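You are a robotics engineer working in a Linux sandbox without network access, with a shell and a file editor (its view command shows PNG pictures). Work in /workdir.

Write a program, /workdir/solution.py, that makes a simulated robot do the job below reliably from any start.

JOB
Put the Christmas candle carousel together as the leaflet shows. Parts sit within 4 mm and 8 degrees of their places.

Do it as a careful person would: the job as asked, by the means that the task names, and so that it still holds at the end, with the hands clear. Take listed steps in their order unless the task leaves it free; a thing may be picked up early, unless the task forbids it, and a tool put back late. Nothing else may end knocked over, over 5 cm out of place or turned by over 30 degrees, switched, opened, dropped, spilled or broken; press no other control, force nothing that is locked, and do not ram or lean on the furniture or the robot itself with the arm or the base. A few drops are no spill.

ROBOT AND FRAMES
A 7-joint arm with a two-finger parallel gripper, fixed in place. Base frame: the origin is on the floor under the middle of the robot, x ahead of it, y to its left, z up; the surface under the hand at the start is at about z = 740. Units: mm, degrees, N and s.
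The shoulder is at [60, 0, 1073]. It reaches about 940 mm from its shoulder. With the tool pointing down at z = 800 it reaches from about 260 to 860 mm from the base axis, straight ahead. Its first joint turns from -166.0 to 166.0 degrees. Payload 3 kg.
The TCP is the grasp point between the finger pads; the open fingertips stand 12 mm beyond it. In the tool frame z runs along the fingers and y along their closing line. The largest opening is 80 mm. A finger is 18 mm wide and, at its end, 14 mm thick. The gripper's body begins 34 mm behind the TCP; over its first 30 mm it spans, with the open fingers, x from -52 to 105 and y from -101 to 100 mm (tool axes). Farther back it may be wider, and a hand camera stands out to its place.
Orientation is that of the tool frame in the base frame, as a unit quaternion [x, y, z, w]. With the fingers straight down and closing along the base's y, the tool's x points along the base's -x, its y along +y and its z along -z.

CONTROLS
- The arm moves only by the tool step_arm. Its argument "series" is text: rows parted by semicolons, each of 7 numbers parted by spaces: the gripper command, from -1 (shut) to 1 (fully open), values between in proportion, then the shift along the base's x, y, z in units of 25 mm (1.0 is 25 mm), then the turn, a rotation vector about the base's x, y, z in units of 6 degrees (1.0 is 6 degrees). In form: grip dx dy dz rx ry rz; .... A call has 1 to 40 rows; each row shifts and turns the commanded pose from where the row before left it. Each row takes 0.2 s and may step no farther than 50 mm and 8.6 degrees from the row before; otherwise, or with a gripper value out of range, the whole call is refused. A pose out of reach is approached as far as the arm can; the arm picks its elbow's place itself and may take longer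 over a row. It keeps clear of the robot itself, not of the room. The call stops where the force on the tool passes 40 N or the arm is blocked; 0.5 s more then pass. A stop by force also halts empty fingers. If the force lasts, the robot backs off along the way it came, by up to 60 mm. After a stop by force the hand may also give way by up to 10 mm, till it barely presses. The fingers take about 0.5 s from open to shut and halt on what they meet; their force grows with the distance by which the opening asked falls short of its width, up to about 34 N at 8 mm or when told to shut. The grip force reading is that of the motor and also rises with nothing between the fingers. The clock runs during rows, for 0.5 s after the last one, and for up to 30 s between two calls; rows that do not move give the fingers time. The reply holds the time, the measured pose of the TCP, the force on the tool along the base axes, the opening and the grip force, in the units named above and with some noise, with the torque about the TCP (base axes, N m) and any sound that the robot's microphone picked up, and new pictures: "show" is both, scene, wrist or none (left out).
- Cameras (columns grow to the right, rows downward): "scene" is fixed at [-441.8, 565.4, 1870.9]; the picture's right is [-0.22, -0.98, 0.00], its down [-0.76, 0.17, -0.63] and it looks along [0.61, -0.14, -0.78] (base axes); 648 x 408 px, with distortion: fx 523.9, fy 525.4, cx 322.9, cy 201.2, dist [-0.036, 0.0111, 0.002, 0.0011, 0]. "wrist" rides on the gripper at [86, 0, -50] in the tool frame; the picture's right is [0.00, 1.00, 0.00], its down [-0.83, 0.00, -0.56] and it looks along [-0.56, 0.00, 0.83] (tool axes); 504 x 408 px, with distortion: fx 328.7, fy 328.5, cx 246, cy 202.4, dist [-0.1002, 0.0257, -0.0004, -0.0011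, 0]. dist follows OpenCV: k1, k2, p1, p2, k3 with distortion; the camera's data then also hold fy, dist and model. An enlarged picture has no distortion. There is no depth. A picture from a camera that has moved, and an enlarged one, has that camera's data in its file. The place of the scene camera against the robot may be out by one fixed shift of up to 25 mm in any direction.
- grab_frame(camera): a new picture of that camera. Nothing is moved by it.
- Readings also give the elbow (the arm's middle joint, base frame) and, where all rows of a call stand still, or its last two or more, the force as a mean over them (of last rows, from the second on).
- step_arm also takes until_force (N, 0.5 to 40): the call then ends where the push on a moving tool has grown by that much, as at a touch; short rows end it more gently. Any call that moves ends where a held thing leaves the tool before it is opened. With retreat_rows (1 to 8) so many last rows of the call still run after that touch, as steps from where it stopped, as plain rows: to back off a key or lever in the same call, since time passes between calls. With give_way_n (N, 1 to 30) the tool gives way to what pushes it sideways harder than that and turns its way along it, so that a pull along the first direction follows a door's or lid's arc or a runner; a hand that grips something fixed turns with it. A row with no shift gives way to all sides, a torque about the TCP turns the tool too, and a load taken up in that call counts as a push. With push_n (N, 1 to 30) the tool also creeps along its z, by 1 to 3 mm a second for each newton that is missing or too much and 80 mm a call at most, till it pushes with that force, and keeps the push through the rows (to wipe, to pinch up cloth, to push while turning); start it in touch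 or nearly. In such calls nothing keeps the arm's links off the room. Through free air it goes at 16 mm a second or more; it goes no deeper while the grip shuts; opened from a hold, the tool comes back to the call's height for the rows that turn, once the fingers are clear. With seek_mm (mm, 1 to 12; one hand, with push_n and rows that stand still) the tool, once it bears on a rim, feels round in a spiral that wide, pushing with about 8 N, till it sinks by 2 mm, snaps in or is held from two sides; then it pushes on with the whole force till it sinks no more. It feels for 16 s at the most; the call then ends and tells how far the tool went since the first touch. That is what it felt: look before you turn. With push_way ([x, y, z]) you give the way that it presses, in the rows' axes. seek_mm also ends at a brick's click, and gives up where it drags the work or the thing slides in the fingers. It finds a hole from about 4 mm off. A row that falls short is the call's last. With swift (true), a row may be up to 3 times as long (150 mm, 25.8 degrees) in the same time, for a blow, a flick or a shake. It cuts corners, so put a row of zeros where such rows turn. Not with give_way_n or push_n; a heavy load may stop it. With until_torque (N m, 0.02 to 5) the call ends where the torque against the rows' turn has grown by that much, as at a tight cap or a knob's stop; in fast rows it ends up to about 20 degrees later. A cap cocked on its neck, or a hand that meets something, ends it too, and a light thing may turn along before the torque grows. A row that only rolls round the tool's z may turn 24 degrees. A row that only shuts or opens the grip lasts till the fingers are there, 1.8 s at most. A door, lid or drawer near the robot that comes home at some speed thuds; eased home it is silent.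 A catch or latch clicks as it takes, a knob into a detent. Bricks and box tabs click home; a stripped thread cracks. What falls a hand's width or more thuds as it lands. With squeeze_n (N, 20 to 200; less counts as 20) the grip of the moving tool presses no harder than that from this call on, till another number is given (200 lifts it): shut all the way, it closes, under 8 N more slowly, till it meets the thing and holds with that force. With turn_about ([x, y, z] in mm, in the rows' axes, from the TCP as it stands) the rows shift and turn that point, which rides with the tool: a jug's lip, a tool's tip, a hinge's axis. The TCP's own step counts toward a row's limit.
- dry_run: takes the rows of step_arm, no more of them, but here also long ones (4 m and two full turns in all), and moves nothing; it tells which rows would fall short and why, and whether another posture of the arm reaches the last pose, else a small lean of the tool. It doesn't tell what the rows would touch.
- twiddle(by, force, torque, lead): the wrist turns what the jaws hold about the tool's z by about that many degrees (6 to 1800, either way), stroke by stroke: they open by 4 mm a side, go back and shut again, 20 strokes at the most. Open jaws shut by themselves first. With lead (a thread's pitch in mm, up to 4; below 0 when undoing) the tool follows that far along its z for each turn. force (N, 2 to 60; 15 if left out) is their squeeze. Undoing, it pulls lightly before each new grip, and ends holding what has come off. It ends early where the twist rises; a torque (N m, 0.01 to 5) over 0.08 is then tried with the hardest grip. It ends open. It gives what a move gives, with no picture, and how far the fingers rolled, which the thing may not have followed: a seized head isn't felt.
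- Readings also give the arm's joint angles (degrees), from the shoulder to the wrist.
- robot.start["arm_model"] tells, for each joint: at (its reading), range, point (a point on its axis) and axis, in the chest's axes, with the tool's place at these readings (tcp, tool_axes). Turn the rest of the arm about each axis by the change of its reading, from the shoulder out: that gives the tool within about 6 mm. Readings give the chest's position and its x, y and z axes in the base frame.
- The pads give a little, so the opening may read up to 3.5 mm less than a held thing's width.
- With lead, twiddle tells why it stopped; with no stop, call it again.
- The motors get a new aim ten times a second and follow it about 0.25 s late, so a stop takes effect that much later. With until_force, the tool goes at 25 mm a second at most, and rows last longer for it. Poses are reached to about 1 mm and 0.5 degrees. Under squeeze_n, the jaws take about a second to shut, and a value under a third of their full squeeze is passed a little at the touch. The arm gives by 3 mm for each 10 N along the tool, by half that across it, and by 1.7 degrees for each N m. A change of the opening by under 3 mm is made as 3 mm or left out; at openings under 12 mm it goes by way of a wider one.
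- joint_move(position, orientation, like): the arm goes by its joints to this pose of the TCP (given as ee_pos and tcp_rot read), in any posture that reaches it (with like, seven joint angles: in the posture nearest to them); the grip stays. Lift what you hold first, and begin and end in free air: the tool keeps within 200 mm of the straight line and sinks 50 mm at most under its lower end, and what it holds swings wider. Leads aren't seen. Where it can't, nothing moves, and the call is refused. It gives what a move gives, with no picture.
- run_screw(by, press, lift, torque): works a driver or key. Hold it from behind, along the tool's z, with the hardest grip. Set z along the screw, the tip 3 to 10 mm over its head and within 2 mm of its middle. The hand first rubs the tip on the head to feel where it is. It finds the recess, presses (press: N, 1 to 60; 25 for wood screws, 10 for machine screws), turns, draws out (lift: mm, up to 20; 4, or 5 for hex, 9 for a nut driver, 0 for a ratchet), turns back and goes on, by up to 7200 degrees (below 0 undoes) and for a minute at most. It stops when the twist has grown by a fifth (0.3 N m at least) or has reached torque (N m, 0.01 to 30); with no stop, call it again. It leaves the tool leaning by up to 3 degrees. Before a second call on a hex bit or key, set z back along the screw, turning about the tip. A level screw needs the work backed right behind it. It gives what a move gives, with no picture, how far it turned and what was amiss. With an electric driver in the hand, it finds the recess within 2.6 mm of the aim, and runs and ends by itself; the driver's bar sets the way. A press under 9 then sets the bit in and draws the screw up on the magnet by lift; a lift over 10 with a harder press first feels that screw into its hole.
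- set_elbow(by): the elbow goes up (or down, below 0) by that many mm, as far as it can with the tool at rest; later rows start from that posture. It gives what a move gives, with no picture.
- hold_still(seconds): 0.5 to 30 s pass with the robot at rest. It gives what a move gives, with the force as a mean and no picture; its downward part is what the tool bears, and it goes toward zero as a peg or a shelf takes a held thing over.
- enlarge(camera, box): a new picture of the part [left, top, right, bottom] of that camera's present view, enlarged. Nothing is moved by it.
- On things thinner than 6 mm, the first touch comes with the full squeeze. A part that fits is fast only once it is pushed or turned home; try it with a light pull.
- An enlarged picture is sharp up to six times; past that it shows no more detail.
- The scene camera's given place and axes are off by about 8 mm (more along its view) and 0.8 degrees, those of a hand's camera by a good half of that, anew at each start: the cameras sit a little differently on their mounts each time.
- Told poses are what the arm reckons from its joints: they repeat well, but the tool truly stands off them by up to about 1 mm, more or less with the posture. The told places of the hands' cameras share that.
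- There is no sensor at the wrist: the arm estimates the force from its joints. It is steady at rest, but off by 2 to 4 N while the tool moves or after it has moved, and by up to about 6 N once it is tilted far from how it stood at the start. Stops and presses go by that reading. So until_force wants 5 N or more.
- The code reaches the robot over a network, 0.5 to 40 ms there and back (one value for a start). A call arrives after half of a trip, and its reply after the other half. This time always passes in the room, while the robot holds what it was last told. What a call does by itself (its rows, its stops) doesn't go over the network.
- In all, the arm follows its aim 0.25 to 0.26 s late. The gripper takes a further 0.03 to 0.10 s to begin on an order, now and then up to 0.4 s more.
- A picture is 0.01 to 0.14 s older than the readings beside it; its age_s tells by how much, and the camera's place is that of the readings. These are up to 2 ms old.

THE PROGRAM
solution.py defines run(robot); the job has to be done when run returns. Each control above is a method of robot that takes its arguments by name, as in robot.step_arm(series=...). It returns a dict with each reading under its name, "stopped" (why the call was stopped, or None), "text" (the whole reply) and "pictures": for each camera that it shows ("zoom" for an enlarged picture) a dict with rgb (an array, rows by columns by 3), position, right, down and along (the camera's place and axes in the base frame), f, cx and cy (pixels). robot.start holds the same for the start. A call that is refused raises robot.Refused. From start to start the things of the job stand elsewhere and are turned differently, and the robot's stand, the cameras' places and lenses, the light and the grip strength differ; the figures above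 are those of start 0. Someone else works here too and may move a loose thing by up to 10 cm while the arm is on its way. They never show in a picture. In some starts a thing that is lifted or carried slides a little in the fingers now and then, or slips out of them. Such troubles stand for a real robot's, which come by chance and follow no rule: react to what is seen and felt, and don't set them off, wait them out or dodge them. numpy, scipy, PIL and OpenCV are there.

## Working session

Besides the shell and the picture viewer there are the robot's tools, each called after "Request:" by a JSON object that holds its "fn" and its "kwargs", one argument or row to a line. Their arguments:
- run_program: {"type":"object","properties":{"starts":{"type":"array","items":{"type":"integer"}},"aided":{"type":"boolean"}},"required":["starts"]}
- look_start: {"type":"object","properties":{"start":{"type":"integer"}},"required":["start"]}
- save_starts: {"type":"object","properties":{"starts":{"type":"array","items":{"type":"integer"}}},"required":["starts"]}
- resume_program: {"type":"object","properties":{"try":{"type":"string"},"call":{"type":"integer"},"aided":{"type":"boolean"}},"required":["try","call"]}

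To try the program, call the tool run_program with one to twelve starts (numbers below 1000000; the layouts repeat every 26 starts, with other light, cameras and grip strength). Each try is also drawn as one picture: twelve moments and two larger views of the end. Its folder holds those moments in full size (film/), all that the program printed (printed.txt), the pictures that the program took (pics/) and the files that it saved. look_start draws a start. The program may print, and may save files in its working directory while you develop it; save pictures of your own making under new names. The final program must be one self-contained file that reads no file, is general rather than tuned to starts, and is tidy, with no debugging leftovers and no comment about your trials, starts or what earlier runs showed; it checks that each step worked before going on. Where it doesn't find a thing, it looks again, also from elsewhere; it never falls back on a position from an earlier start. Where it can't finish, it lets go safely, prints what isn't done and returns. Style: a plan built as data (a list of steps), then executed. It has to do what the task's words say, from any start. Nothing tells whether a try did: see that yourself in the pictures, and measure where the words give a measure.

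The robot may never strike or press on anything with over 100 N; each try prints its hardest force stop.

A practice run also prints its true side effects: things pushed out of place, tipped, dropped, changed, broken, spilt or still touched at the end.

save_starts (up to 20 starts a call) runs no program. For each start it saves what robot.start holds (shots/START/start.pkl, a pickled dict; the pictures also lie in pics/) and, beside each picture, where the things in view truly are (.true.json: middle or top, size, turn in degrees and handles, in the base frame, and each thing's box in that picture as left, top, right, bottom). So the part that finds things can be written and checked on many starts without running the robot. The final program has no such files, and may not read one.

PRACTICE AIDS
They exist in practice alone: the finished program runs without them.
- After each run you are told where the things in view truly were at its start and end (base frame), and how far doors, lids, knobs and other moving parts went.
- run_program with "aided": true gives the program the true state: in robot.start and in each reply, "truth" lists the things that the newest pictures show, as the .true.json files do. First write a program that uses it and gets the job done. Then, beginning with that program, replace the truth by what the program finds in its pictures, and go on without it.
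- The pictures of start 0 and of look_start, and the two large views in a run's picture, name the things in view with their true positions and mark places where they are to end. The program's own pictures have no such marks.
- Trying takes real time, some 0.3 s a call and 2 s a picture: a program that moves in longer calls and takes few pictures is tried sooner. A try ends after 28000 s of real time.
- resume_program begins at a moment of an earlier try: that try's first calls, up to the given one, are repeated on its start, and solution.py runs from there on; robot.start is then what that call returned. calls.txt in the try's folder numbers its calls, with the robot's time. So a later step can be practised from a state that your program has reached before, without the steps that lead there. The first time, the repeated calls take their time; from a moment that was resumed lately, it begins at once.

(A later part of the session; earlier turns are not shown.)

```bash
cd /workdir/dev && cat p4_world.py
```

```text
# ---------------------------------------------------------------- what is on the table

def resting(shape, pose):
    """The pose, lowered until the shape touches the level z = 0."""
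    return shift(z=-apply(pose, shape.corners)[:, 2].min()) @ pose


def toppled(shape, *angles):
    return [resting(shape, turn(Y, angle)) for angle in angles]


def lying_vane(roll):
    """A vane rolled about its blade, with both its ends on the ground."""
    poses = [resting(VANE, turn(Y, pitch) @ turn(X, roll)) for pitch in np.arange(-15, 25, .2)]
    return min(poses, key=lambda pose: apply(pose, VANE.middle)[2])


RACK_TOP = 22.
BLADE_FLAT = shift(z=1.2) @ turn(X, -BLADE_PITCH) @ shift(z=-10)

# `fold` is the number of like positions in a full turn; `rests` are the poses in which a thing is laid out,
# `falls` those in which it may also come to lie.
Kind = namedtuple('Kind', 'name shape colour count fold rests falls', defaults=([EYE], []))
ROUND = 24
KINDS = {kind.name: kind for kind in (
    Kind('base', BASE, 'dark', 1, 2),
    Kind('leaflet', LEAFLET, 'grey', 1, 1),
    Kind('vane rack', VANE_RACK, 'pale', 1, 2),
    Kind('post rack', POST_RACK, 'pale', 1, 2),
    Kind('bridge', BRIDGE, 'dark', 1, 2),
    Kind('turntable', TURNTABLE, 'pale', 1, 3, falls=toppled(TURNTABLE, 108.4)),
    Kind('hub', HUB, 'red', 1, 6),
    Kind('candle', CANDLE, 'red', 2, ROUND, falls=toppled(CANDLE, 90)),
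    Kind('post', POST, 'pale', 2, ROUND, falls=toppled(POST, 91.2)),
    Kind('tree', TREE, 'green', 2, ROUND, falls=toppled(TREE, 98.4)),
    Kind('snowman', SNOWMAN, 'grey', 1, ROUND, falls=toppled(SNOWMAN, 95.7)),
    Kind('vane', VANE, 'pale', 6, 1,
         rests=[*map(lying_vane, (-90, -80, -45)), BLADE_FLAT, shift(z=RACK_TOP) @ BLADE_FLAT],
         falls=[*map(lying_vane, (90, 152))]))}


def around(radius, height, *angles):
    return [turn(Z, angle) @ shift(radius, 0, height) for angle in angles]


# The steps of the leaflet. `seats` are in the holder's frame. A part goes in by `depth`; it is let go `short` of
# that and drops home.
Step = namedtuple('Step', 'part holder seats depth short', defaults=(.5,))
PLAN = [
    Step('turntable', 'base', [shift(z=24)], 33),
    Step('snowman', 'turntable', around(34, 8, 300), 10),
    Step('tree', 'turntable', around(34, 8, 60, 180), 10),
    Step('candle', 'base', around(78, 23.5, 90, 270), 15),
    Step('post', 'base', around(74, 21, 0, 180), 15),
    Step('bridge', 'base', [shift(z=110.5)], 60),
    Step('hub', 'base', [shift(z=144.5)], 27),
    Step('vane', 'hub', around(21.7, 18, *range(0, 360, 60)), 14, 8)]

# Where parts may stand in their racks.
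PERCHES = {
    'candle': ('post rack', [shift(55 * k - 82.5, 0, 6) for k in range(4)]),
    'post': ('post rack', [shift(55 * k - 82.5, 0, 18.5) for k in range(4)]),
    'vane': ('vane rack', [shift(52 * k - 130, 0, RACK_TOP) @ turn(Z, side) @ turn(Y, 3)
                           for k in range(6) for side in (90, -90)])}

ROTORS = (TURNTABLE, HUB)
CELL, SPAN = 4., 1200.
GRID = np.dstack(np.meshgrid(*[np.arange(-SPAN, SPAN, CELL)] * 2))


def spins(kind):
    return [turn(Z, angle) for angle in np.arange(0, 360, 360 / kind.fold)]


def like(kind, pose, other):
    """Of the poses that look the same as this one, the nearest to the other."""
    return min((pose @ spin for spin in spins(kind)), key=lambda pose: angle_between(pose, other))


def at_level(points, z):
    return np.concatenate([points, np.full(points.shape[:-1] + (1,), z)], -1)


class Thing:
    """A thing and its pose; in the hand or once fitted, it follows its holder."""

    def __init__(self, kind, pose):
        self.kind, self.shape, self.holder, self.local = kind, kind.shape, None, pose

    @property
    def pose(self):
        return self.local if self.holder is None else self.holder.pose @ self.local

    @pose.setter
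    def pose(self, pose):
        self.local = pose if self.holder is None else inverse(self.holder.pose) @ pose

    @property
    def middle(self):
        return apply(self.pose, self.shape.middle)

    @property
    def cloud(self):
        return apply(self.pose, self.shape.cloud)

    def attach(self, holder):
        pose, self.holder = self.pose, holder
        self.pose = pose


class World:
    """The things that the wrist camera has found."""

    def __init__(self):
        self.things, self.mount, self.tint, self.top = [], EYE, None, None

    def all(self, name):
        return [thing for thing in self.things if thing.kind.name == name]

    def loose(self, name):
        return [thing for thing in self.all(name) if thing.holder is None]

    def seats(self, step):
        """The poses of a step's seats that are still empty."""
        taken = [thing.pose for thing in self.all(step.part) if isinstance(thing.holder, Thing)]
        return [holder.pose @ seat for holder in self.all(step.holder) for seat in step.seats
                if all(distance(holder.pose @ seat, other) > 12 for other in taken)]

    def standing(self, *leave):
        return [thing for thing in self.things if thing not in leave and not isinstance(thing.holder, Arm)]

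    def cover(self, *leave):
        return [(thing.shape, thing.pose) for thing in self.standing(*leave)]

    def family(self, holder):
        """A thing and all that has been fitted to it."""
        return [holder] + [part for thing in self.things if thing.holder is holder for part in self.family(thing)]

    def rigid(self, holder):
        """A thing and the fitted parts that cannot turn against it."""
        return [holder] + [part for part in self.things if part.holder is holder and part.shape not in ROTORS]

    def whole(self, holder):
        """One shape for a thing and those parts."""
        parts = self.rigid(holder)
        return holder.shape if len(parts) == 1 else Shape(*(
            Solid(solid.rings, inverse(holder.pose) @ part.pose @ solid.pose)
            for part in parts for solid in part.shape.solids))

    def take_in(self, view):
        view.sort_colours(self.tint)
        if self.top is not None:
            view.over_table = sample(self.top, (view.ground() + SPAN) / CELL) > 0
        return view

    def map_table(self, views):
        self.tint, self.top = table_tint(views), None
        table = sum(sample(np.float32(self.take_in(view).colours['table'] & view.clear),
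                           view.project(at_level(GRID, TABLE))) * (view.pose[2, 2] < -.7) for view in views)
        table = cv2.morphologyEx(np.uint8(table > .5), cv2.MORPH_OPEN, np.ones((7, 7)))
        outlines = cv2.findContours(table, cv2.RETR_EXTERNAL, cv2.CHAIN_APPROX_SIMPLE)[0]
        self.top = cv2.fillConvexPoly(np.zeros_like(table), cv2.convexHull(max(outlines, key=cv2.contourArea)), 1)
        for view in views:
            self.take_in(view)

    def evidence(self, kind, view, *leave):
        """Per pixel: 1 for the kind's colour where no known thing explains it, -1 for bare table."""
        alike, other = np.zeros((2, *view.size), np.uint8)
        for thing in self.standing(*leave):
            same = thing.kind.colour == kind.colour or thing.shape in (LEAFLET, BASE) and kind.colour != 'green'
            (alike if same else other)[:] |= view.mask(thing.shape, thing.pose)
        alike, own = grow(alike, 2), view.colours[kind.colour]
        marks = np.where(own, 1., -.3 * (other == 0)) * (alike == 0) * view.over_table
        return np.float32(np.where(view.colours['table'], -1, marks) * view.clear)

    def strays(self, view):
        """Places round the hand where a picture shows something that no known thing explains."""
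        def margin(point):
            return int(5 * view.focal / max(np.linalg.norm(point - view.eye, axis=-1).min(), 50)) + 1

        ground, thick = view.ground(), margin(view.eye * (1, 1, 0) + TABLE * Z)
        odd = (view.colours['warm'] | view.colours['green']) & (shrink(np.uint8(view.clear), thick) > 0)
        odd &= sample(shrink(self.top, 6), (ground + SPAN) / CELL) > 0
        odd &= np.linalg.norm(ground - view.tool[:2, 3], axis=2) < 200
        for thing in self.standing():
            odd &= grow(view.mask(thing.shape, thing.pose), margin(thing.cloud)) == 0
        pixels = cv2.connectedComponentsWithStats(shrink(np.uint8(odd), (thick + 1) // 2))[3][1:].astype(int)
        return ground[pixels[:, 1], pixels[:, 0]]

    @staticmethod
    def seeing(views, point, most=4):
        """The views that have the point nearest to their middles."""
        away = [np.linalg.norm(view.project(point) - view.centre) for view in views]
        return [views[i] for i in np.argsort(away) if views[i].holds(views[i].project(point), 12)
                and views[i].clear[tuple(np.int32(views[i].project(point)[::-1]))]][:most]

    @staticmethod
    def spots(kind, marks):
        """Places on the table where the kind's colour gathers, the strongest first."""
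        level = at_level(GRID, TABLE + min(kind.shape.middle[2], 20))
        seen = sum(sample(np.dstack([np.maximum(mark, 0), np.float32(view.clear)]), view.project(level))
                   for view, mark in marks.items())
        blur = min(kind.shape.size / 6, 40) / CELL
        heap = cv2.GaussianBlur(seen[..., 0] / np.maximum(seen[..., 1], 1), (0, 0), blur)
        peaks = (heap == grow(heap, int(2 * blur) + 2)) & (heap > .06)
        return GRID[peaks][np.argsort(-heap[peaks])][:kind.count + 6]

    @staticmethod
    def guesses(kind, rests, spot, marks):
        """Resting poses near a spot whose silhouettes best cover the kind's colour."""
        shape = kind.shape
        step = max(1.5, shape.size / 70)
        half, slack = int(.75 * shape.size / step) + 4, int((.3 * shape.size + 10) / step)
        offsets = np.arange(-half - slack, half + slack + 1) * step
        found = []
        for rest in rests:
            middle = apply(rest, shape.middle)
            level = TABLE + min(middle[2], 20)
            plane = at_level(np.dstack(np.meshgrid(offsets, offsets)) + spot, level)
            flat = {view: sample(np.dstack([mark, np.maximum(mark, 0)]), view.project(plane))
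                    for view, mark in marks.items()}
            fold = 1 if lean(rest) > 1 else 360 if shape in (BASE, *ROTORS) or kind.fold == ROUND else kind.fold
            for yaw in np.arange(0, 360 / fold, 5 + 5 * (shape.size < 150)):
                pose = on_table(*spot, yaw) @ shift(*-middle[:2]) @ rest
                score, area = 0, 0
                for view in marks:
                    def cast(points):
                        rays = apply(pose, points) - view.eye
                        return (view.eye[:2] + rays[:, :2] * (level - view.eye[2]) / np.minimum(rays[:, 2:], -1)
                                - spot) / step + half
                    mask = shape.paint((2 * half + 1,) * 2, cast)
                    pattern = np.float32(np.dstack([mask, -1. * (grow(mask, 4) - mask)]))
                    score = score + cv2.matchTemplate(flat[view], pattern, cv2.TM_CCORR)
                    area += int(mask.sum())
                _, best, _, cell = cv2.minMaxLoc(score)
                found.append((best / (area + 1), id(rest), shift(*(np.array(cell) - slack) * step) @ pose))
        found.sort(key=lambda guess: -guess[0])
        kept = []
        for score, rest, pose in found:
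            if score > max(.05, .5 * found[0][0]) and all(
                    rest != other or angle_between(pose, seen) > 30 for other, seen in kept):
                kept.append((rest, pose))
        return [pose for _, pose in kept[:6]]

    def settle(self, kind, pose, views, *leave, spin=False):
        """Fits a resting thing; `spin` first tries all turns of a round body about its own axis."""
        cover = self.cover(*leave)
        spread = [5, 5, .4, .4, .4, 0 if kind.fold == ROUND and lean(pose) < 20 else 6]
        fit = refine(kind.shape, pose, views, spread, cover, reaches=(8, 5, 3, 2))
        if spin and kind.shape in (BASE, *ROTORS):
            poses = [fit.pose @ turn(Z, angle) for angle in np.arange(0, 360 / kind.fold, 2)]
            pose = max(poses, key=lambda pose: glance(kind.shape, pose, views))
            fit = refine(kind.shape, pose, views, spread, cover, reaches=(4, 3, 2))
        return fit

    def loosen(self, fit, views, *leave):
        """Fits a vane in all its freedoms, since it may lean on something; keeps the fit it has if that will do."""
        middle, best = shift(*apply(fit.pose, VANE.middle)), fit
        sight = unit(views[0].eye - middle[:3, 3])
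        for height, roll in product((0, 8, 16), (0, -15, 15)) if fit.support < .7 else ():
            pose = shift(*sight * height) @ middle @ turn(fit.pose[:3, 0], roll) @ inverse(middle) @ fit.pose
            other = refine(VANE, pose, views, [5, 5, 5, 10, 10, 10], self.cover(*leave), reaches=(8, 5, 3, 3, 2))
            if other.support > max(best.support, fit.support + .06) and self.possible(VANE, other.pose):
                best = other
        return best

    def possible(self, shape, pose):
        """Whether a shape in this pose stays out of the table."""
        points = apply(pose, shape.cloud)
        sunk = points[None, points[:, 2] < TABLE - 3, :2]
        return not sunk.size or not sample(cv2.erode(self.top, np.ones((7, 7))), (sunk + SPAN) / CELL).any()

    @staticmethod
    def fill(shape, pose, marks):
        """How well the silhouette agrees with the colours, from -1 to 1."""
        total, area = 0, 1
        for view, mark in marks.items():
            mask = view.mask(shape, pose)
            total += (mark * mask).sum() - (np.maximum(mark, 0) * (grow(mask, 5) - grow(mask, 1))).sum()
            area += np.where(mark == 0, .25, 1)[(mask > 0) & view.clear & view.over_table].sum()
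        return total / area

    def candidates(self, kind, rests, marks):
        """Poses in which a thing of this kind may lie on the table."""
        poses = []
        for spot in self.spots(kind, marks):
            near = self.seeing(list(marks), np.r_[spot, TABLE + 10], 3)
            poses += self.guesses(kind, rests, spot, {view: marks[view] for view in near}) if near else []
        return [pose for pose in poses if self.possible(kind.shape, pose)]

    def merit(self, kind, fit, marks, perched):
        """Edges and colours both count, but before a rack of its own colour a part shows only its edges."""
        fill = self.fill(kind.shape, fit.pose, marks)
        if fill > .1 and fit.support > .25:
            return fit.support + fill / 2 + .1 * perched
        vacant = all(distance(fit.pose, thing.pose) > 16 for thing in self.things if thing.kind.name in PERCHES)
        return (fit.support + .17) * (perched and vacant and fill > -.1)

    def find(self, kind, views, fallen=False):
        """Adds the things of this kind that are not known yet, as far as the pictures show them."""
        if len(self.all(kind.name)) >= kind.count:
            return
        marks = {view: self.evidence(kind, view) for view in views}
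        rack, perches = PERCHES.get(kind.name, (None, ()))
        poses = [(thing.pose @ perch, True) for thing in self.all(rack) for perch in perches]
        poses += [(seat, True) for step in PLAN if fallen and step.part == kind.name for seat in self.seats(step)]
        poses += [(pose, False) for pose in self.candidates(kind, kind.rests + kind.falls * fallen, marks)]
        fits = []
        for pose, perched in poses:
            near = self.seeing(views, apply(pose, kind.shape.middle * (1, .2, .2)))
            if near and self.fill(kind.shape, pose, {view: marks[view] for view in near}) > -.15:
                fits.append((self.settle(kind, pose, near, spin=True), near, perched))
        while fits and len(self.all(kind.name)) < kind.count:
            merits = [self.merit(kind, fit, {view: marks[view] for view in near}, perched) for fit, near, perched in fits]
            fit, near, _ = fits.pop(int(np.argmax(merits)))
            note('find', kind.name, fit.pose, fit.support, max(merits), len(near))
            if max(merits) < .62:
                break
            self.things.append(Thing(kind, (self.loosen(fit, near) if kind.shape is VANE else fit).pose))
            marks = {view: self.evidence(kind, view) for view in views}

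    def spin(self, rotor, views):
        """Finds how the turntable or the hub is turned, with all that it carries."""
        shape = self.whole(rotor)
        pose = max((rotor.pose @ turn(Z, angle) for angle in range(0, 360, 2)), key=lambda p: glance(shape, p, views))
        fit = refine(shape, pose, views, [1.5, 1.5, .4, .7, .7, 4], self.cover(*self.rigid(rotor)), pose)
        if fit.support > .45 and fit.count > 100:
            rotor.pose = fit.pose

    def follow(self, views):
        """Finds the base anew, with all that stands on it."""
        base, = self.all('base')
        marks = {view: self.evidence(base.kind, view, *self.family(base)) for view in views}
        before, fits = base.pose, []
        for base.pose in [before] + self.candidates(base.kind, [turn(Z, bearing(before[:3, 0]))], marks):
            fits.append(self.settle(base.kind, base.pose, views, base, spin=True))
        fit = max(fits, key=lambda fit: fit.support * (fit.count > 200))
        note('follow', fit.pose, fit.support, fit.count)
        base.pose = like(base.kind, fit.pose, before) if fit.support > .5 and fit.count > 200 else before
        for rotor in self.family(base):
            if rotor.shape in ROTORS:
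                self.spin(rotor, views)

    def find_all(self, views, fallen=True):
        """Looks for all that is missing; tells whether everything is known then."""
        for also_fallen, kind in product((False, True)[:1 + fallen], KINDS.values()):
            self.find(kind, views, also_fallen)
        return len(self.things) == sum(kind.count for kind in KINDS.values())

    def update(self, views):
        """Fits the loose things anew, or forgets them where the table is bare, and looks for what is missing."""
        self.follow(views)
        for thing in [thing for thing in self.things if thing.holder is None and thing.shape is not BASE]:
            near = self.seeing(views, thing.middle)
            fit = self.settle(thing.kind, thing.pose, near, thing)
            bare = [view.colours['table'][(view.mask(thing.shape, thing.pose) > 0) & view.clear] for view in near]
            if fit.support > .55 and len(near) > 1:
                thing.pose = fit.pose
            elif any(pixels.size > 50 and pixels.mean() > .4 for pixels in bare):
                note('forget', thing.kind.name, thing.pose)
                self.things.remove(thing)
        return self.find_all(views)

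    def calibrate(self, views):
        """Finds how the camera sits on its mount from pictures of the base, taken from several sides."""
        base, = self.all('base')
        spread = [10, 10, .5, 0, 0, 4, 6, 6, 12, .6, .6, .6]
        fits = [refine(BASE, base.pose, views, spread, start=depth * np.eye(12)[8], reaches=(16, 10, 6, 4))
                for depth in (-24, -12, 0, 12, 24)]
        fit = max(fits, key=lambda fit: fit.support)
        for view in views:
            view.pose = view.pose @ fit.mount
        pose = self.settle(base.kind, fit.pose, views, base, spin=True).pose
        for view in views:
            view.pose = view.pose @ inverse(fit.mount)
        fit = refine(BASE, shift(z=TABLE - pose[2, 3]) @ frame(pose[:3, 3]) @ turn(Z, bearing(pose[:3, 0])), views,
                     spread, start=np.r_[np.zeros(6), fit.moved[6:]], reaches=(6, 4, 3, 3, 2, 2))
        note('calibrate', fit.moved[6:], fit.support)
        if fit.support > .55:
            base.pose, self.mount = fit.pose, fit.mount
        return fit.support > .55
```

```bash
cd /workdir/dev && cat p5_plan.py
```

```text
# ---------------------------------------------------------------- room to move

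# Boxes that enclose the hand behind the fingers: x, y and z ranges in the tool's frame.
BODY = [(-20, 20, -101, 101, -48, -34), (-25, 25, -101, 101, -75, -48), (-31, 31, -101, 101, -112, -75),
        (-52, -18, -18, 18, -81, -44), (74, 109, -13, 13, -83, -52), (20, 80, -5, 5, -97, -68),
        (-44, 44, -44, 44, -170, -108), (-25, 25, -87, -44, -150, -112)]
WANTED_GAPS = np.array([4.] * 4 + [12.] * len(BODY))
HOVER = 70.


def hand(opening):
    side = opening / 2
    finger = [(-9, 9, side, side + 14, -7, 12), (-11, 11, side + 2, side + 25, -34, -7)]
    return np.reshape(finger + [(a, b, -d, -c, e, f) for a, b, c, d, e, f in finger] + BODY, (-1, 3, 2))


def heights(tool, boxes):
    return tool[2, 3] - TABLE + (boxes * tool[2, :3, None]).min(2).sum(1)


def above(tool, height):
    """The pose drawn back as steeply upward as the plane of the fingers allows."""
    return shift(*height * unit(Z - tool[2, 1] * tool[:3, 1])) @ tool


class Room:
    """Things as obstacles for the hand, its load and the arm."""

    def __init__(self, arm, things):
        self.arm, self.points = arm, np.vstack([np.zeros(3)] + [thing.cloud for thing in things])
        self.tree = cKDTree(self.points)

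    def hand_gaps(self, tool, boxes, within):
        points = apply(inverse(tool), self.points[((self.points - tool[:3, 3]) ** 2).sum(1) < (190 + within) ** 2])
        low, high = boxes[..., 0], boxes[..., 1]
        points = points[((points > low.min(0) - within) & (points < high.max(0) + within)).all(1), None]
        gaps = np.linalg.norm(np.maximum(np.maximum(low - points, points - high), 0), axis=2)
        return np.minimum(gaps.min(0, initial=within), heights(tool, boxes))

    def arm_gaps(self, joints):
        centres, radii = self.arm.balls(joints)
        return (np.minimum(self.tree.query(centres)[0], centres[..., 2] - TABLE) - radii).min(1)

    def gap(self, points):
        return self.tree.query(points, distance_upper_bound=100)[0].min(initial=100)

    def costs(self, tools, opening):
        """How awkward it is to come down to each pose: infinite where there is no reach or no room."""
        if not len(tools):
            return np.zeros(0)
        joints, reached = self.arm.solve(tools)
        reached &= self.arm.solve([above(tool, HOVER) for tool in tools], joints)[1]
        costs = np.where(reached & (self.arm_gaps(joints) > 5), self.arm.strain(joints), np.inf)
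        boxes = hand(opening)
        for i in np.flatnonzero(costs < np.inf):
            shares = np.ones(len(boxes))
            for height in (0, 12, 25, 45, 70, 110, 160, 220):
                shares = np.minimum(shares, self.hand_gaps(above(tools[i], height), boxes, 12) / WANTED_GAPS)
                if shares.min() < .25:
                    break
            costs[i] += (1 / shares - 1).sum() if shares.min() >= .25 else np.inf
        return costs

    def passable(self, path, opening, load):
        """Whether a path of joint angles keeps well clear; `load` holds points in the tool's frame."""
        boxes = hand(opening)
        return self.arm_gaps(path).min() > 15 and all(
            self.hand_gaps(tool, boxes, 25).min() >= 25 and self.gap(apply(tool, load)) > 25
            and apply(tool, load)[:, 2].min() > TABLE + 45 for tool in self.arm.forward(path)[0])


# ---------------------------------------------------------------- grips

# `pose` is the tool's pose in the frame of the part.
Grip = namedtuple('Grip', 'pose width opening squeeze cost')

# Height and width of the place where each round part is held.
STEMS = {'turntable': (125, 8), 'snowman': (38, 21), 'tree': (31, 24), 'candle': (48, 14), 'post': (86, 19),
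         'hub': (15, 58)}
TILTS = (0, 12, -12, 24, -24, 36, -36, 46, -46)


def downward(x, y, z, yaw, tilt):
    return shift(x, y, z) @ turn(Z, yaw) @ DOWN @ turn(Y, tilt)


def tip_depth(tilt):
    """How far the fingertips' lowest corner lies below the TCP."""
    return 12 * np.cos(np.radians(tilt)) + 9 * abs(np.sin(np.radians(tilt)))


def fitting_grips(kind):
    """Grips from the part's top, with which it can be put in its seat."""
    if kind.shape is VANE:
        return [Grip(downward(2, 0, 12 + tip_depth(tilt), yaw, tilt), 9.4, 18, 34, abs(tilt) / 6)
                for tilt in TILTS[:5] for yaw in (0, 180)]
    if kind.shape is BRIDGE:
        return [Grip(downward(34, 0, 2 + tip_depth(tilt), 0, tilt), 28, 44, 34, abs(tilt) / 12)
                for tilt in TILTS if tilt > -20]
    height, width = STEMS[kind.name]
    return [Grip(downward(0, 0, max(height, 2 + tip_depth(tilt)), yaw, tilt), width, width + 15, 34, abs(tilt) / 15)
            for tilt in TILTS for yaw in range(0, 360 // kind.fold, 15)]


# Other places by which a vane can be pinched: closing axis, middle and width in its frame, and an added cost.
BLADE_FRAME = shift(z=10) @ turn(X, BLADE_PITCH)
ENDS = [(Z, (1, 0, 2), 32, 0)]
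OTHER_PINCHES = [
    (Y, (2, 0, 14), 9.4, 2), (X, (2, -2.5, 16), 18, 3), (X, (0, 0, -9), 8.8, 3), (X, (0, 0, -11.5), 8.8, 4),
    *((BLADE_FRAME[:3, 2], apply(BLADE_FRAME, (x, side * x / 7, 0)), 2.4, 4) for x in (45, 65) for side in (-1, 1))]


def pinches(thing, places):
    """Grips of a thing as it lies: square to each place, or more upright so that the fingers clear the table."""
    grips = []
    for axis, point, width, cost in places:
        closing, anchor = thing.pose[:3, :3] @ axis, apply(thing.pose, point)
        slope = np.degrees(np.arcsin(np.clip(closing[2], -1, 1)))
        rolls = {np.sign(slope) * max(abs(slope) - skew, 0) for skew in (0, 15, 32)}
        offsets = product((0, 3, -3, 6, -6), (6, 8.5)) if axis is X else [(0, 6)]
        for roll, side, tilt, (aside, depth) in product([r for r in rolls if abs(r) < 35], (0, 180), TILTS, offsets):
            skew = abs(slope - roll)
            opening = width + (14 if skew > 5 or width > 20 else 11)
            tool = (shift(*anchor) @ turn(Z, bearing(closing) - 90) @ turn(X, roll) @ downward(0, 0, 0, side, tilt)
                    @ shift(np.clip(tilt / 5, -4, 4) + aside, 0, -depth))
            tool = above(tool, max(0, 1.5 - heights(tool, hand(opening)[:4]).min()))
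            x, _, z = apply(inverse(tool), anchor)
            if abs(x) < 7.5 and z < 10.5:
                grips.append(Grip(inverse(thing.pose) @ tool, width, opening, 20,
                                  cost + abs(tilt) / 12 + skew / 6 + abs(aside) / 4 + (depth - 6) / 3))
    return grips


def direct_grips(thing):
    """Grips with which a part can go from where it lies to its seat."""
    if lean(thing.pose) < 40:
        return fitting_grips(thing.kind)
    if thing.kind.name not in STEMS:
        return []
    height, width = STEMS[thing.kind.name]
    return pinches(thing, [(Y, (0, 0, height), width, 0)])


# ---------------------------------------------------------------- choosing the next move

# A goal is a pose in which a part is let go, and the one in which it then rests; only a seat has a holder.
Goal = namedtuple('Goal', 'pose lands holder cost')
Move = namedtuple('Move', 'cost thing spin grip goals')

BLADE_EDGE = apply(BLADE_FRAME, [(*corner, -1.2) for corner in BLADE[:2]])
ON_EDGE = (shift(*BLADE_EDGE[0]) @ turn(unit(BLADE_EDGE[1] - BLADE_EDGE[0]), BLADE_PITCH - 90)
           @ shift(*-BLADE_EDGE[0]))
# Places round the vane rack where a blade can lie flat on it with its block hanging over.
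LEDGES = [turn(Z, side) @ shift(x, y, RACK_TOP) @ turn(Z, yaw) @ BLADE_FLAT for side in (0, 180)
          for x, y, yaw in [(-171, 0, -7)] + [(x, -41.5, yaw) for x in range(-125, 126, 25) for yaw in (83, 93)]]


class Planner:
    """Finds the easiest way to take a part and to put it down again."""

    def __init__(self, arm, world):
        self.arm, self.world, self.failed = arm, world, []

    def room(self, *leave, finished=False):
        """The known things as obstacles; `finished` adds the carousel as it is going to stand."""
        things = [thing for thing in self.world.things if thing not in leave]
        if finished:
            poses = {'base': self.world.all('base')[0].pose}
            for step in PLAN:
                things += [Thing(KINDS[step.part], poses[step.holder] @ seat) for seat in step.seats]
                poses[step.part] = things[-1].pose
        return Room(self.arm, things)

    def seats(self, step):
        return [Goal(shift(z=step.short) @ seat @ spin, seat @ spin, self.world.all(step.holder)[0], 0)
                for seat in self.world.seats(step) for spin in spins(KINDS[step.part])]

    @staticmethod
    def goal_costs(room, goals, grip):
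        return room.costs([goal.pose @ grip.pose for goal in goals], grip.width + 7) + [goal.cost for goal in goals]

    def moves(self, thing, grips, goals):
        """The best move of the thing to one of the goals, as a list that is empty if there is none."""
        if not grips or not goals:
            return []
        turns = spins(thing.kind) if lean(thing.pose) < 40 else [EYE]
        ways = list(product(grips, turns))
        tools = np.array([thing.pose @ spin @ grip.pose for grip, spin in ways])
        takes = np.array([grip.cost for grip, _ in ways], float)
        for failed in self.failed:
            takes += [8 * (distance(tool, failed) < 8 and angle_between(tool, failed) < 20) for tool in tools]
        here, there = self.room(), self.room(thing)
        for opening in {grip.opening for grip in grips}:
            some = [i for i, (grip, _) in enumerate(ways) if grip.opening == opening]
            takes[some] += here.costs(tools[some], opening)
        takes = takes.reshape(len(grips), -1)
        best = Move(np.inf, *[None] * 4)
        for i in np.argsort(takes.min(1)):
            if takes[i].min() < best.cost:
                cost = takes[i].min() + self.goal_costs(there, goals, grips[i]).min()
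                if cost < best.cost:
                    best = Move(cost, thing, turns[takes[i].argmin()], grips[i], goals)
        return [best] if best.thing else []

    def ledges(self, vane, seats, release):
        """Goals from which a vane comes to lie on the flat of its blade, where it can be taken for a seat."""
        racks, room = self.world.all('vane rack'), self.room(vane)
        others = self.room(vane, *racks)
        flats = [rack.pose @ ledge for rack in racks for ledge in LEDGES
                 if others.gap(apply(rack.pose @ ledge, VANE.cloud)) > 12]
        costs = np.min([room.costs([flat @ grip.pose for flat in flats], grip.opening) + grip.cost
                        + self.goal_costs(room, seats, grip).min(initial=np.inf if seats else 0)
                        for grip in fitting_grips(vane.kind)[:6]], 0)
        return [Goal(shift(z=.7) @ flat @ release, flat, None, cost) for flat, cost in zip(flats, costs) if cost < np.inf]

    @staticmethod
    def ease(room, thing):
        """The cost of the easiest grip with which the thing can go on toward its seat."""
        grips = fitting_grips(thing.kind) if lean(thing.pose) < 40 else pinches(thing, ENDS)
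        return min((room.costs([thing.pose @ spin @ grip.pose for spin in spins(thing.kind)], grip.opening).min()
                    + grip.cost for grip in grips if grip.cost < 2.5), default=np.inf)

    def clearings(self, thing, rest, step):
        """Poses of a thing in the widest clearings near it, turned in steps of so many degrees."""
        room = self.room(thing, finished=True)
        spots = GRID[::8, ::8][shrink(self.world.top, 20)[::8, ::8] > 0]
        spots = spots[np.abs(np.linalg.norm(spots - self.arm.shoulder[:2], axis=1) - 550) < 170]
        merits = (np.minimum(cKDTree(room.points[:, :2]).query(spots)[0], 110)
                  - np.linalg.norm(spots - thing.middle[:2], axis=1) / 15)
        poses = [on_table(*spot, yaw) @ shift(*-apply(rest, thing.shape.middle)[:2]) @ rest
                 for spot, yaw in product(spots[np.argsort(-merits)[:4]], range(0, 360, step))]
        return [pose for pose in poses if room.gap(apply(pose, thing.shape.cloud)) > 25]

    def free_spots(self, thing):
        """Goals on the bare table where the thing is easy to take again."""
        room = self.room(thing, finished=True)
        goals = [Goal(shift(z=.3) @ pose, pose, None, self.ease(room, Thing(thing.kind, pose)))
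                 for pose in self.clearings(thing, thing.kind.rests[0], 30)]
        return [goal for goal in goals if goal.cost < np.inf]

    def any_spots(self, thing):
        """Goals on the bare table for a thing in whatever way it hangs in the hand."""
        return [Goal(shift(z=height) @ pose, pose, None, height) for height in (0, 8, 20, 40)
                for pose in self.clearings(thing, resting(thing.shape, frame(axes=thing.pose[:3, :3])), 45)]

    def moves_aside(self, thing):
        """Moves that put a thing where it is easier to take."""
        if thing.shape is not VANE:
            return self.moves(thing, direct_grips(thing), self.free_spots(thing))
        goals = self.free_spots(thing) if lean(thing.pose) > 55 else self.ledges(thing, [], EYE)
        return self.moves(thing, pinches(thing, ENDS + OTHER_PINCHES), goals)

    def neighbours(self, things):
        """The loose parts that stand close to any of these things."""
        return [other for step in PLAN for other in self.world.loose(step.part) if other not in things
                and any(np.linalg.norm(other.middle - thing.middle) < 130 for thing in things)]

    def boxed_in(self):
        """The loose parts that will be hard to take once the carousel stands."""
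        room = self.room(finished=True)
        return [thing for thing in self.world.things if thing.shape in (BRIDGE, VANE)
                and self.ease(room, thing) > self.ease(self.room(), thing) + 3]

    def next_move(self, step):
        """A move to a seat if there is one, or else one that makes such a move possible."""
        loose, seats = self.world.loose(step.part), self.seats(step)
        loose = [thing for thing in loose if any(distance(thing.pose, seat.lands) < 25 for seat in seats)] or loose
        moves = [move for thing in loose for move in self.moves(thing, direct_grips(thing), seats)]
        moves = moves or [move for vane in loose if vane.shape is VANE and vane.pose[2, 1] < -.85
                          for move in self.moves(vane, pinches(vane, ENDS), self.ledges(vane, seats, ON_EDGE))]
        moves = moves or [move for thing in loose for move in self.moves_aside(thing)]
        moves = moves or [move for thing in self.neighbours(loose) for move in self.moves_aside(thing)]
        if not moves:
            raise Trouble(f'no {step.part} can be taken', loose[0].middle[:2] if loose else None)
        return min(moves, key=lambda move: move.cost)
```

```bash
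cd /workdir/dev && cat p6_job.py
```

```text
# ---------------------------------------------------------------- the job

# Views of the table: degrees off its middle, distance from the shoulder, slant and distance of the camera.
SURVEY = [(side, 480, 8, 440) for side in (45, 15, -15, -45)] + [(side, 760, 24, 460) for side in (-36, -12, 12, 36)]
SECOND_SURVEY = [(side, radius, 35, 420) for radius, sides in ((560, range(-54, 55, 27)), (800, range(45, -46, -18)))
                 for side in sides]
# Views of one place: heading, slant and distance of the camera.
ROUND_BASE = [(0, 34, 330), (-100, 34, 330), (-100, 10, 260), (0, 10, 260), (150, 10, 260), (150, 34, 330)]
ROUND_POINT = [(-110, 28, 380), (0, 10, 380), (110, 28, 380)]
# Offsets with which a part is tried in its seat; the first axis is the one along which the camera judges worst.
NUDGES = [(0, 0), (1.4, 0), (-1.4, 0), (0, 1.4), (0, -1.4), (2.8, 0), (-2.8, 0)]


class Job:
    """Carries out the steps, looking before and after each move."""

    def __init__(self, robot):
        self.arm, self.world = Arm(robot), World()
        self.planner = Planner(self.arm, self.world)
        self.load = self.grip = None
        self.examined = []
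        wrist = View(robot.start['pictures']['wrist'], self.arm.pose, self.arm.opening)
        self.camera = inverse(wrist.tool) @ wrist.pose
        self.heading = self.table_heading(View(robot.start['pictures']['scene'], self.arm.pose, self.arm.opening))

    def table_heading(self, scene):
        scene.sort_colours(table_tint([scene]))
        _, labels, sizes, _ = cv2.connectedComponentsWithStats(np.uint8(scene.colours['table']))
        top = scene.ground()[labels == 1 + sizes[1:, cv2.CC_STAT_AREA].argmax()]
        return bearing(cv2.minAreaRect(np.float32(top))[0] - self.arm.shoulder[:2])

    def lost(self, thing, text):
        """Forgets where a thing is, and gives the trouble to raise."""
        self.world.things.remove(thing)
        return Trouble(f'the {thing.kind.name} {text}', thing.middle[:2])

    # ---- moving

    def check_load(self):
        if self.load and self.arm.now['stopped']:
            self.arm.wait(1)
        if self.load and self.arm.opening < min(self.grip.width / 2, 3):
            thing, self.load = self.load, None
            raise self.lost(thing, 'slipped out of the fingers')

    def carried(self):
        """Points of the load in the tool's frame."""
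        return apply(self.load.local, self.load.shape.cloud[::3]) if self.load else np.zeros((1, 3))

    def line(self, tool, speed=150., **options):
        free = self.arm.line(tool, speed, **options)
        self.check_load()
        return free

    def raised(self, tool, joints, lift):
        """A reachable pose that much higher, drawn toward the shoulder if need be, with its joint angles."""
        inward = unit((self.arm.shoulder - tool[:3, 3]) * (1, 1, 0))
        poses = [shift(*lift * (Z + share * inward)) @ tool for share in (0, .2, .4, .7)]
        joints, reached = self.arm.solve(poses, joints)
        return (poses[reached.argmax()], joints[reached.argmax()]) if reached.any() else (None, None)

    def travel(self, tool):
        """Goes to a pose on the lowest way that clears everything."""
        arm, room, load = self.arm, self.planner.room(self.load), self.carried()
        ends = [(arm.aim, arm.joints), (tool, arm.solve([tool])[0][0])]
        lowest = [min(heights(pose, hand(arm.opening)).min(), apply(pose, load)[:, 2].min() - TABLE)
                  for pose, _ in ends]
        for level in range(70, 400, 40):
            (first, start), (last, end) = (self.raised(*end, max(0, level - low)) for end, low in zip(ends, lowest))
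            if first is not None and last is not None and room.passable(between(start, end, 3), arm.opening, load):
                break
        else:
            raise Trouble('there is no clear way')
        arrived = distance(first, arm.aim) < 1 or self.line(first)
        for joints in np.linspace(start, end, int(np.abs(end - start)[:6].max() / 50) + 2)[1:]:
            arrived = arrived and arm.swing(joints)
            self.check_load()
        if not arrived or distance(tool, arm.aim) > 1 and not self.line(tool):
            raise Trouble('the arm was stopped on its way')

    # ---- looking

    def look(self):
        """Takes a picture, and sees in it how the load lies in the hand."""
        view = View(self.arm.picture(), self.arm.pose, self.arm.opening)
        view.pose = view.pose @ self.world.mount
        self.check_load()
        if self.load:
            self.sight_load(view)
            view.near.append((self.load.shape, self.load.pose))
        return view if self.world.tint is None else self.world.take_in(view)

    def look_at(self, target, heading, slant, reach):
        """Pictures of a point, from as near the given side as the arm can get: one, or none."""
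        heading += bearing(target - self.arm.shoulder)
        tools = [shift(*target) @ turn(Z, heading + aside) @ turn(Y, -slant - more)
                 @ frame((0, 0, reach + farther), np.c_[Y, X, -Z]) @ inverse(self.camera)
                 for farther in (0, 100) for more in (0, 12, 24) for aside in (0, 25, -25, 60, -60)]
        joints, reached = self.arm.solve(tools)
        room = self.planner.room(self.load)
        for tool, angles in zip(np.array(tools)[reached], joints[reached]):
            if room.passable(angles[None], 80, self.carried()):
                self.travel(tool)
                if not self.load and self.arm.jaws < 79:
                    self.arm.grip(80)
                return [self.look()]
        return []

    def look_round(self, target, ways):
        return [view for way in ways for view in self.look_at(target, *way)]

    def sweep(self, places):
        centre = on_table(*self.arm.shoulder[:2], self.heading)
        return [view for side, radius, slant, reach in places
                for view in self.look_at(apply(centre @ turn(Z, side), (radius, 0, 0)), 0, slant, reach)]

    def survey(self):
        """Finds the table and the base, calibrates the camera on the base, and then finds the rest."""
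        world = self.world
        world.things, world.mount = [], EYE
        self.line(shift(z=max(0, TABLE + 350 - self.arm.aim[2, 3])) @ self.arm.aim)
        views = self.sweep(SURVEY)
        world.map_table(views)
        for name in ('base', 'leaflet', 'turntable'):
            world.find(KINDS[name], views)
        close = [view for base in world.all('base') for view in self.look_round(base.middle, ROUND_BASE)]
        if not close or not world.calibrate(close):
            return False
        views += close
        for view in views:
            view.pose = view.pose @ world.mount
        world.things = world.all('base')
        world.map_table(views)
        if not world.find_all(views, fallen=False):
            world.find_all(views + self.sweep(SECOND_SURVEY))
        return True

    def search(self, place):
        """Looks round a place, and then all over the table, until nothing is missing."""
        views = self.look_round(np.r_[place, TABLE + 10], ROUND_POINT)
        for places in (SURVEY, SECOND_SURVEY):
            if views and self.world.update(views):
                return
            views += self.sweep(places)
        self.world.update(views)

    def check_room(self, view):
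        """Raises a trouble where something unknown is seen round the hand."""
        for place in self.world.strays(view):
            if all(np.linalg.norm(place - other) > 60 for other in self.examined):
                self.examined.append(place)
                raise Trouble('something has been moved', place)

    def sight(self, thing, views, spread, starts, pivot):
        """Fits a thing, with all that it carries, near its known pose; tells whether the pictures bear that out."""
        shape, cover, fits = self.world.whole(thing), self.world.cover(*self.world.rigid(thing)), []
        for start in starts:
            pose = pivot @ start @ inverse(pivot) @ thing.pose
            fit = refine(shape, pose, views, spread, cover, pivot @ start, reaches=(12, 8, 5, 3, 2))
            fits.append(fit._replace(support=fit.support - .04 * bool(fits)))
            if fits[0].support > .57:
                break
        fit = max(fits, key=lambda fit: fit.support)
        note('  sight', thing.kind.name, fit.pose, fit.support, fit.count, len(fits))
        if fit.support > .4:
            thing.pose = fit.pose
        return fit.support > .4

    def sight_loose(self, thing, view):
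        starts = [shift(x, y) for x, y in ((0, 0), (5, 0), (-5, 0), (0, 5), (0, -5))]
        pivot = frame(thing.middle) @ turn(Z, bearing(thing.pose[:3, 0]))
        spread = [4, 4, .3, .3, .3, 5 * (thing.kind.fold != ROUND or lean(thing.pose) > 40)]
        if thing.shape is VANE:
            starts += [turn(Z, 10), turn(Z, -10), turn(X, 10), turn(X, -10)]
            pivot[:3, 3], spread = thing.pose[:3, 3], [4, 4, .7, 2.5, 2, 5]
        if not self.sight(thing, [view], spread, starts, pivot) or self.world.fill(
                thing.shape, thing.pose, {view: self.world.evidence(thing.kind, view, thing)}) < -.1:
            raise self.lost(thing, 'is not where it was')
        if thing.shape in ROTORS:
            self.world.spin(thing, [view])

    def sight_load(self, view):
        down = self.arm.pose[:3, :3].T @ -Z
        starts = [shift(*slide * down) @ turn(Y, angle) for slide in (0, 5, 10, 16) for angle in (0, 12, -12, 24, -24)]
        starts += [turn(X, roll) @ turn(Y, angle) for roll in (14, -14, 28, -28) for angle in (0, 10, -10)]
        self.sight(self.load, [view], [1.5, .5, 3, 2, 4, 3], starts, self.arm.pose)

    def sight_holder(self, holder, view):
        spread = [3, 3, .3, 0, 0, 1] if holder.shape is BASE else [1.5, 1.5, .5, .7, .7, 3]
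        return self.sight(holder, [view], spread, [turn(Z, angle) for angle in (0, 7, -7)], holder.pose)

    def sight_fitted(self, thing, views):
        spread = [1.5, 1.5, 2, 2, 2, 5 * (thing.kind.fold != ROUND)]
        return self.sight(thing, views, spread, [shift(z=height) for height in (0, 4, 8)], frame(thing.pose[:3, 3]))

    # ---- handling

    def take(self, move):
        """Picks a part up; declines if it is found too far from where the move was planned for."""
        arm, thing, grip = self.arm, move.thing, move.grip
        planned = thing.pose @ move.spin
        arm.grip(grip.opening)
        self.travel(above(planned @ grip.pose, HOVER))
        view = self.look()
        self.sight_loose(thing, view)
        self.check_room(view)
        thing.pose = like(thing.kind, thing.pose, planned)
        if distance(planned, thing.pose) > 6 or angle_between(planned, thing.pose) > 10:
            return False
        tool = thing.pose @ grip.pose
        if self.line(above(tool, 40)) and self.line(tool, 25, until_force=10):
            arm.grip(0, squeeze_n=grip.squeeze)
            note('  gripped', arm.opening, arm.pose)
            if max(grip.width - 4, 1) < arm.opening < grip.width + 5:
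                self.load, self.grip = thing, grip
                thing.attach(arm)
                self.line(above(tool, 25), 50)
                self.line(above(tool, HOVER))
                self.look()
                return True
            arm.grip(grip.opening)
        self.planner.failed.append(tool)
        self.line(above(tool, HOVER))
        raise Trouble(f'the {thing.kind.name} could not be gripped', thing.middle[:2])

    def choose(self, goals):
        """The easiest goal for the part as it really lies in the hand, or None."""
        grip = self.grip._replace(pose=inverse(self.load.local))
        costs = self.planner.goal_costs(self.planner.room(self.load), goals, grip)
        return goals[costs.argmin()] if (costs < np.inf).any() else None

    def let_go(self, pose):
        thing, self.load = self.load, None
        self.arm.grip(max(self.grip.width, self.arm.opening) + 7)
        thing.holder, thing.local = None, pose
        self.line(above(self.arm.aim, 25), 50)
        self.line(above(self.arm.aim, HOVER - 25))

    def set_down(self, goal):
        def tool(height):
            return shift(z=height) @ goal.pose @ inverse(self.load.local)

        self.travel(tool(45))
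        self.check_room(self.look())
        if self.choose([goal]):
            self.line(tool(12))
            self.line(tool(0), 15, until_force=7)
            self.let_go(goal.lands)

    def insert(self, step, goal):
        """Puts the part in the hand in its seat, and sees where it has come to rest."""
        thing, holder = self.load, goal.holder
        seat = inverse(holder.pose) @ goal.lands

        def tool(height):
            return shift(z=height) @ holder.pose @ seat @ inverse(thing.local)

        def align():
            view = self.look()
            if not self.sight_holder(holder, view):
                raise Trouble(f'the {holder.kind.name} is not where it was', holder.pose[:2, 3])
            return view

        self.travel(tool(step.depth + 35))
        self.check_room(align())
        if not self.choose([goal._replace(pose=shift(z=step.short) @ holder.pose @ seat)]):
            return
        for nudge in NUDGES:
            self.line(tool(step.depth + 10), 60)
            offset = shift(*apply(turn(Z, bearing(align().pose[:3, 1])), (*nudge, 0)))
            self.line(offset @ tool(step.depth + 3), 60)
            self.line(offset @ tool(step.short), 15, until_force=7)
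            left = self.arm.pose[2, 3] - tool(step.short)[2, 3]
            note('  inserted', left, np.array(nudge), np.array(self.arm.now['ft_force']), self.arm.pose)
            if left < 2:
                break
        else:
            self.line(tool(step.depth + 35), 60)
            self.unload()
            raise Trouble(f'the {step.part} does not go in', holder.pose[:2, 3])
        self.let_go(holder.pose @ seat)
        views = [self.look()]
        self.sight_holder(holder, views[0])
        thing.pose = holder.pose @ seat
        if not (self.sight_fitted(thing, views) and self.seat_of(thing, step) is not None):
            if not self.sight_fitted(thing, views + self.look_round(thing.middle, ROUND_POINT)):
                raise self.lost(thing, 'is not in its seat')
        if thing.shape in ROTORS:
            self.world.spin(thing, views)

    def seat_of(self, thing, step):
        """The empty seat in which a loose part rests, or None."""
        for seat in self.world.seats(step):
            note('  seat', distance(seat, thing.pose), lean(inverse(seat) @ thing.pose)) if distance(seat, thing.pose) < 12 else 0
            if distance(seat, thing.pose) < 3.5 and lean(inverse(seat) @ thing.pose) < 6:
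                return seat
        return None

    def unload(self):
        """Puts the part in the hand down, if possible where it is easy to take again."""
        planner, thing = self.planner, self.load
        goal = self.choose(planner.free_spots(thing))
        if not goal and thing.shape is VANE:
            goal = self.choose(planner.ledges(thing, [], EYE))
        goal = goal or self.choose(planner.any_spots(thing))
        if not goal:
            raise Trouble(f'there is no place for the {thing.kind.name}')
        note('unload', goal.pose)
        self.set_down(goal)

    def carry_out(self, move, step=None):
        """Takes a part and brings it to the best of the move's goals."""
        note('move', move.thing.kind.name, move.grip.width, move.cost, move.thing.pose, 'tool', move.thing.pose @ move.spin @ move.grip.pose)
        if self.take(move):
            self.deliver(move.goals, step)

    def deliver(self, goals, step):
        goal = self.choose(goals)
        if not goal:
            self.unload()
        elif goal.holder:
            self.insert(step, goal)
        else:
            self.set_down(goal)

    # ---- steps; each of these makes one move and tells whether its aim has been reached

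    def clear(self):
        """Puts aside the parts that the carousel would box in."""
        if self.load:
            self.unload()
            return False
        for thing in self.planner.boxed_in():
            for move in self.planner.moves_aside(thing):
                self.carry_out(move)
                return False
        return True

    def advance(self, step):
        for thing in self.world.loose(step.part):
            seat = self.seat_of(thing, step)
            if seat is not None:
                if thing.shape is not VANE:
                    thing.pose = seat @ turn(Z, bearing((inverse(seat) @ thing.pose)[:3, 0]))
                thing.attach(self.world.all(step.holder)[0])
                print(f'Fitted: {step.part}')
        if self.load:
            self.deliver(self.planner.seats(step) if self.load.kind.name == step.part else [], step)
        elif self.world.seats(step):
            self.carry_out(self.planner.next_move(step), step)
        else:
            return True
        return False

    def inspect(self):
        """Looks at the carousel from all round, and forgets the parts that are not seen in their seats."""
        world, (base,) = self.world, self.world.all('base')
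        views = self.look_round(base.middle + 70 * Z, ROUND_POINT)
        world.follow(views)
        for thing in world.family(base)[1:]:
            fit = world.settle(thing.kind, thing.pose, views, thing)
            note('inspect', thing.kind.name, fit.support, fit.count, distance(fit.pose, thing.pose))
            if fit.count > 60 and fit.support < .3 and world.family(thing) == [thing]:
                world.things.remove(thing)
        return True

    def persist(self, tries, action, *arguments):
        """Repeats an action until it reaches its aim, looking round after each trouble; tells whether it did."""
        place = None
        for _ in range(tries):
            try:
                if place is not None and self.world.all('base'):
                    self.search(place)
                place = None
                if action(*arguments):
                    return True
            except Trouble as trouble:
                note('TROUBLE', trouble)
                print(f'Looking again: {trouble}')
                place = self.arm.aim[:2, 3] if trouble.place is None else trouble.place
        return False

    def withdraw(self):
        """Puts down what the hand holds and lifts the hand clear."""
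        if self.load:
            self.unload()
            return False
        if self.arm.aim[2, 3] < TABLE + 300:
            self.travel(on_table(*self.arm.shoulder[:2], self.heading) @ downward(450, 0, 350, 0, 0))
        return True


def run(robot):
    job = Job(robot)
    if job.persist(3, job.survey):
        job.persist(10, job.clear)
        for _ in range(2):
            if not all(job.persist(10 + 6 * len(step.seats), job.advance, step) for step in PLAN):
                break
            if job.persist(2, job.inspect) and not any(job.world.seats(step) for step in PLAN):
                break
    job.persist(5, job.withdraw)
    left = [step.part for step in PLAN if job.world.seats(step) or not job.world.all(step.holder)]
    print(f'Not done: {", ".join(left)}' if left else 'The carousel is put together.')
```

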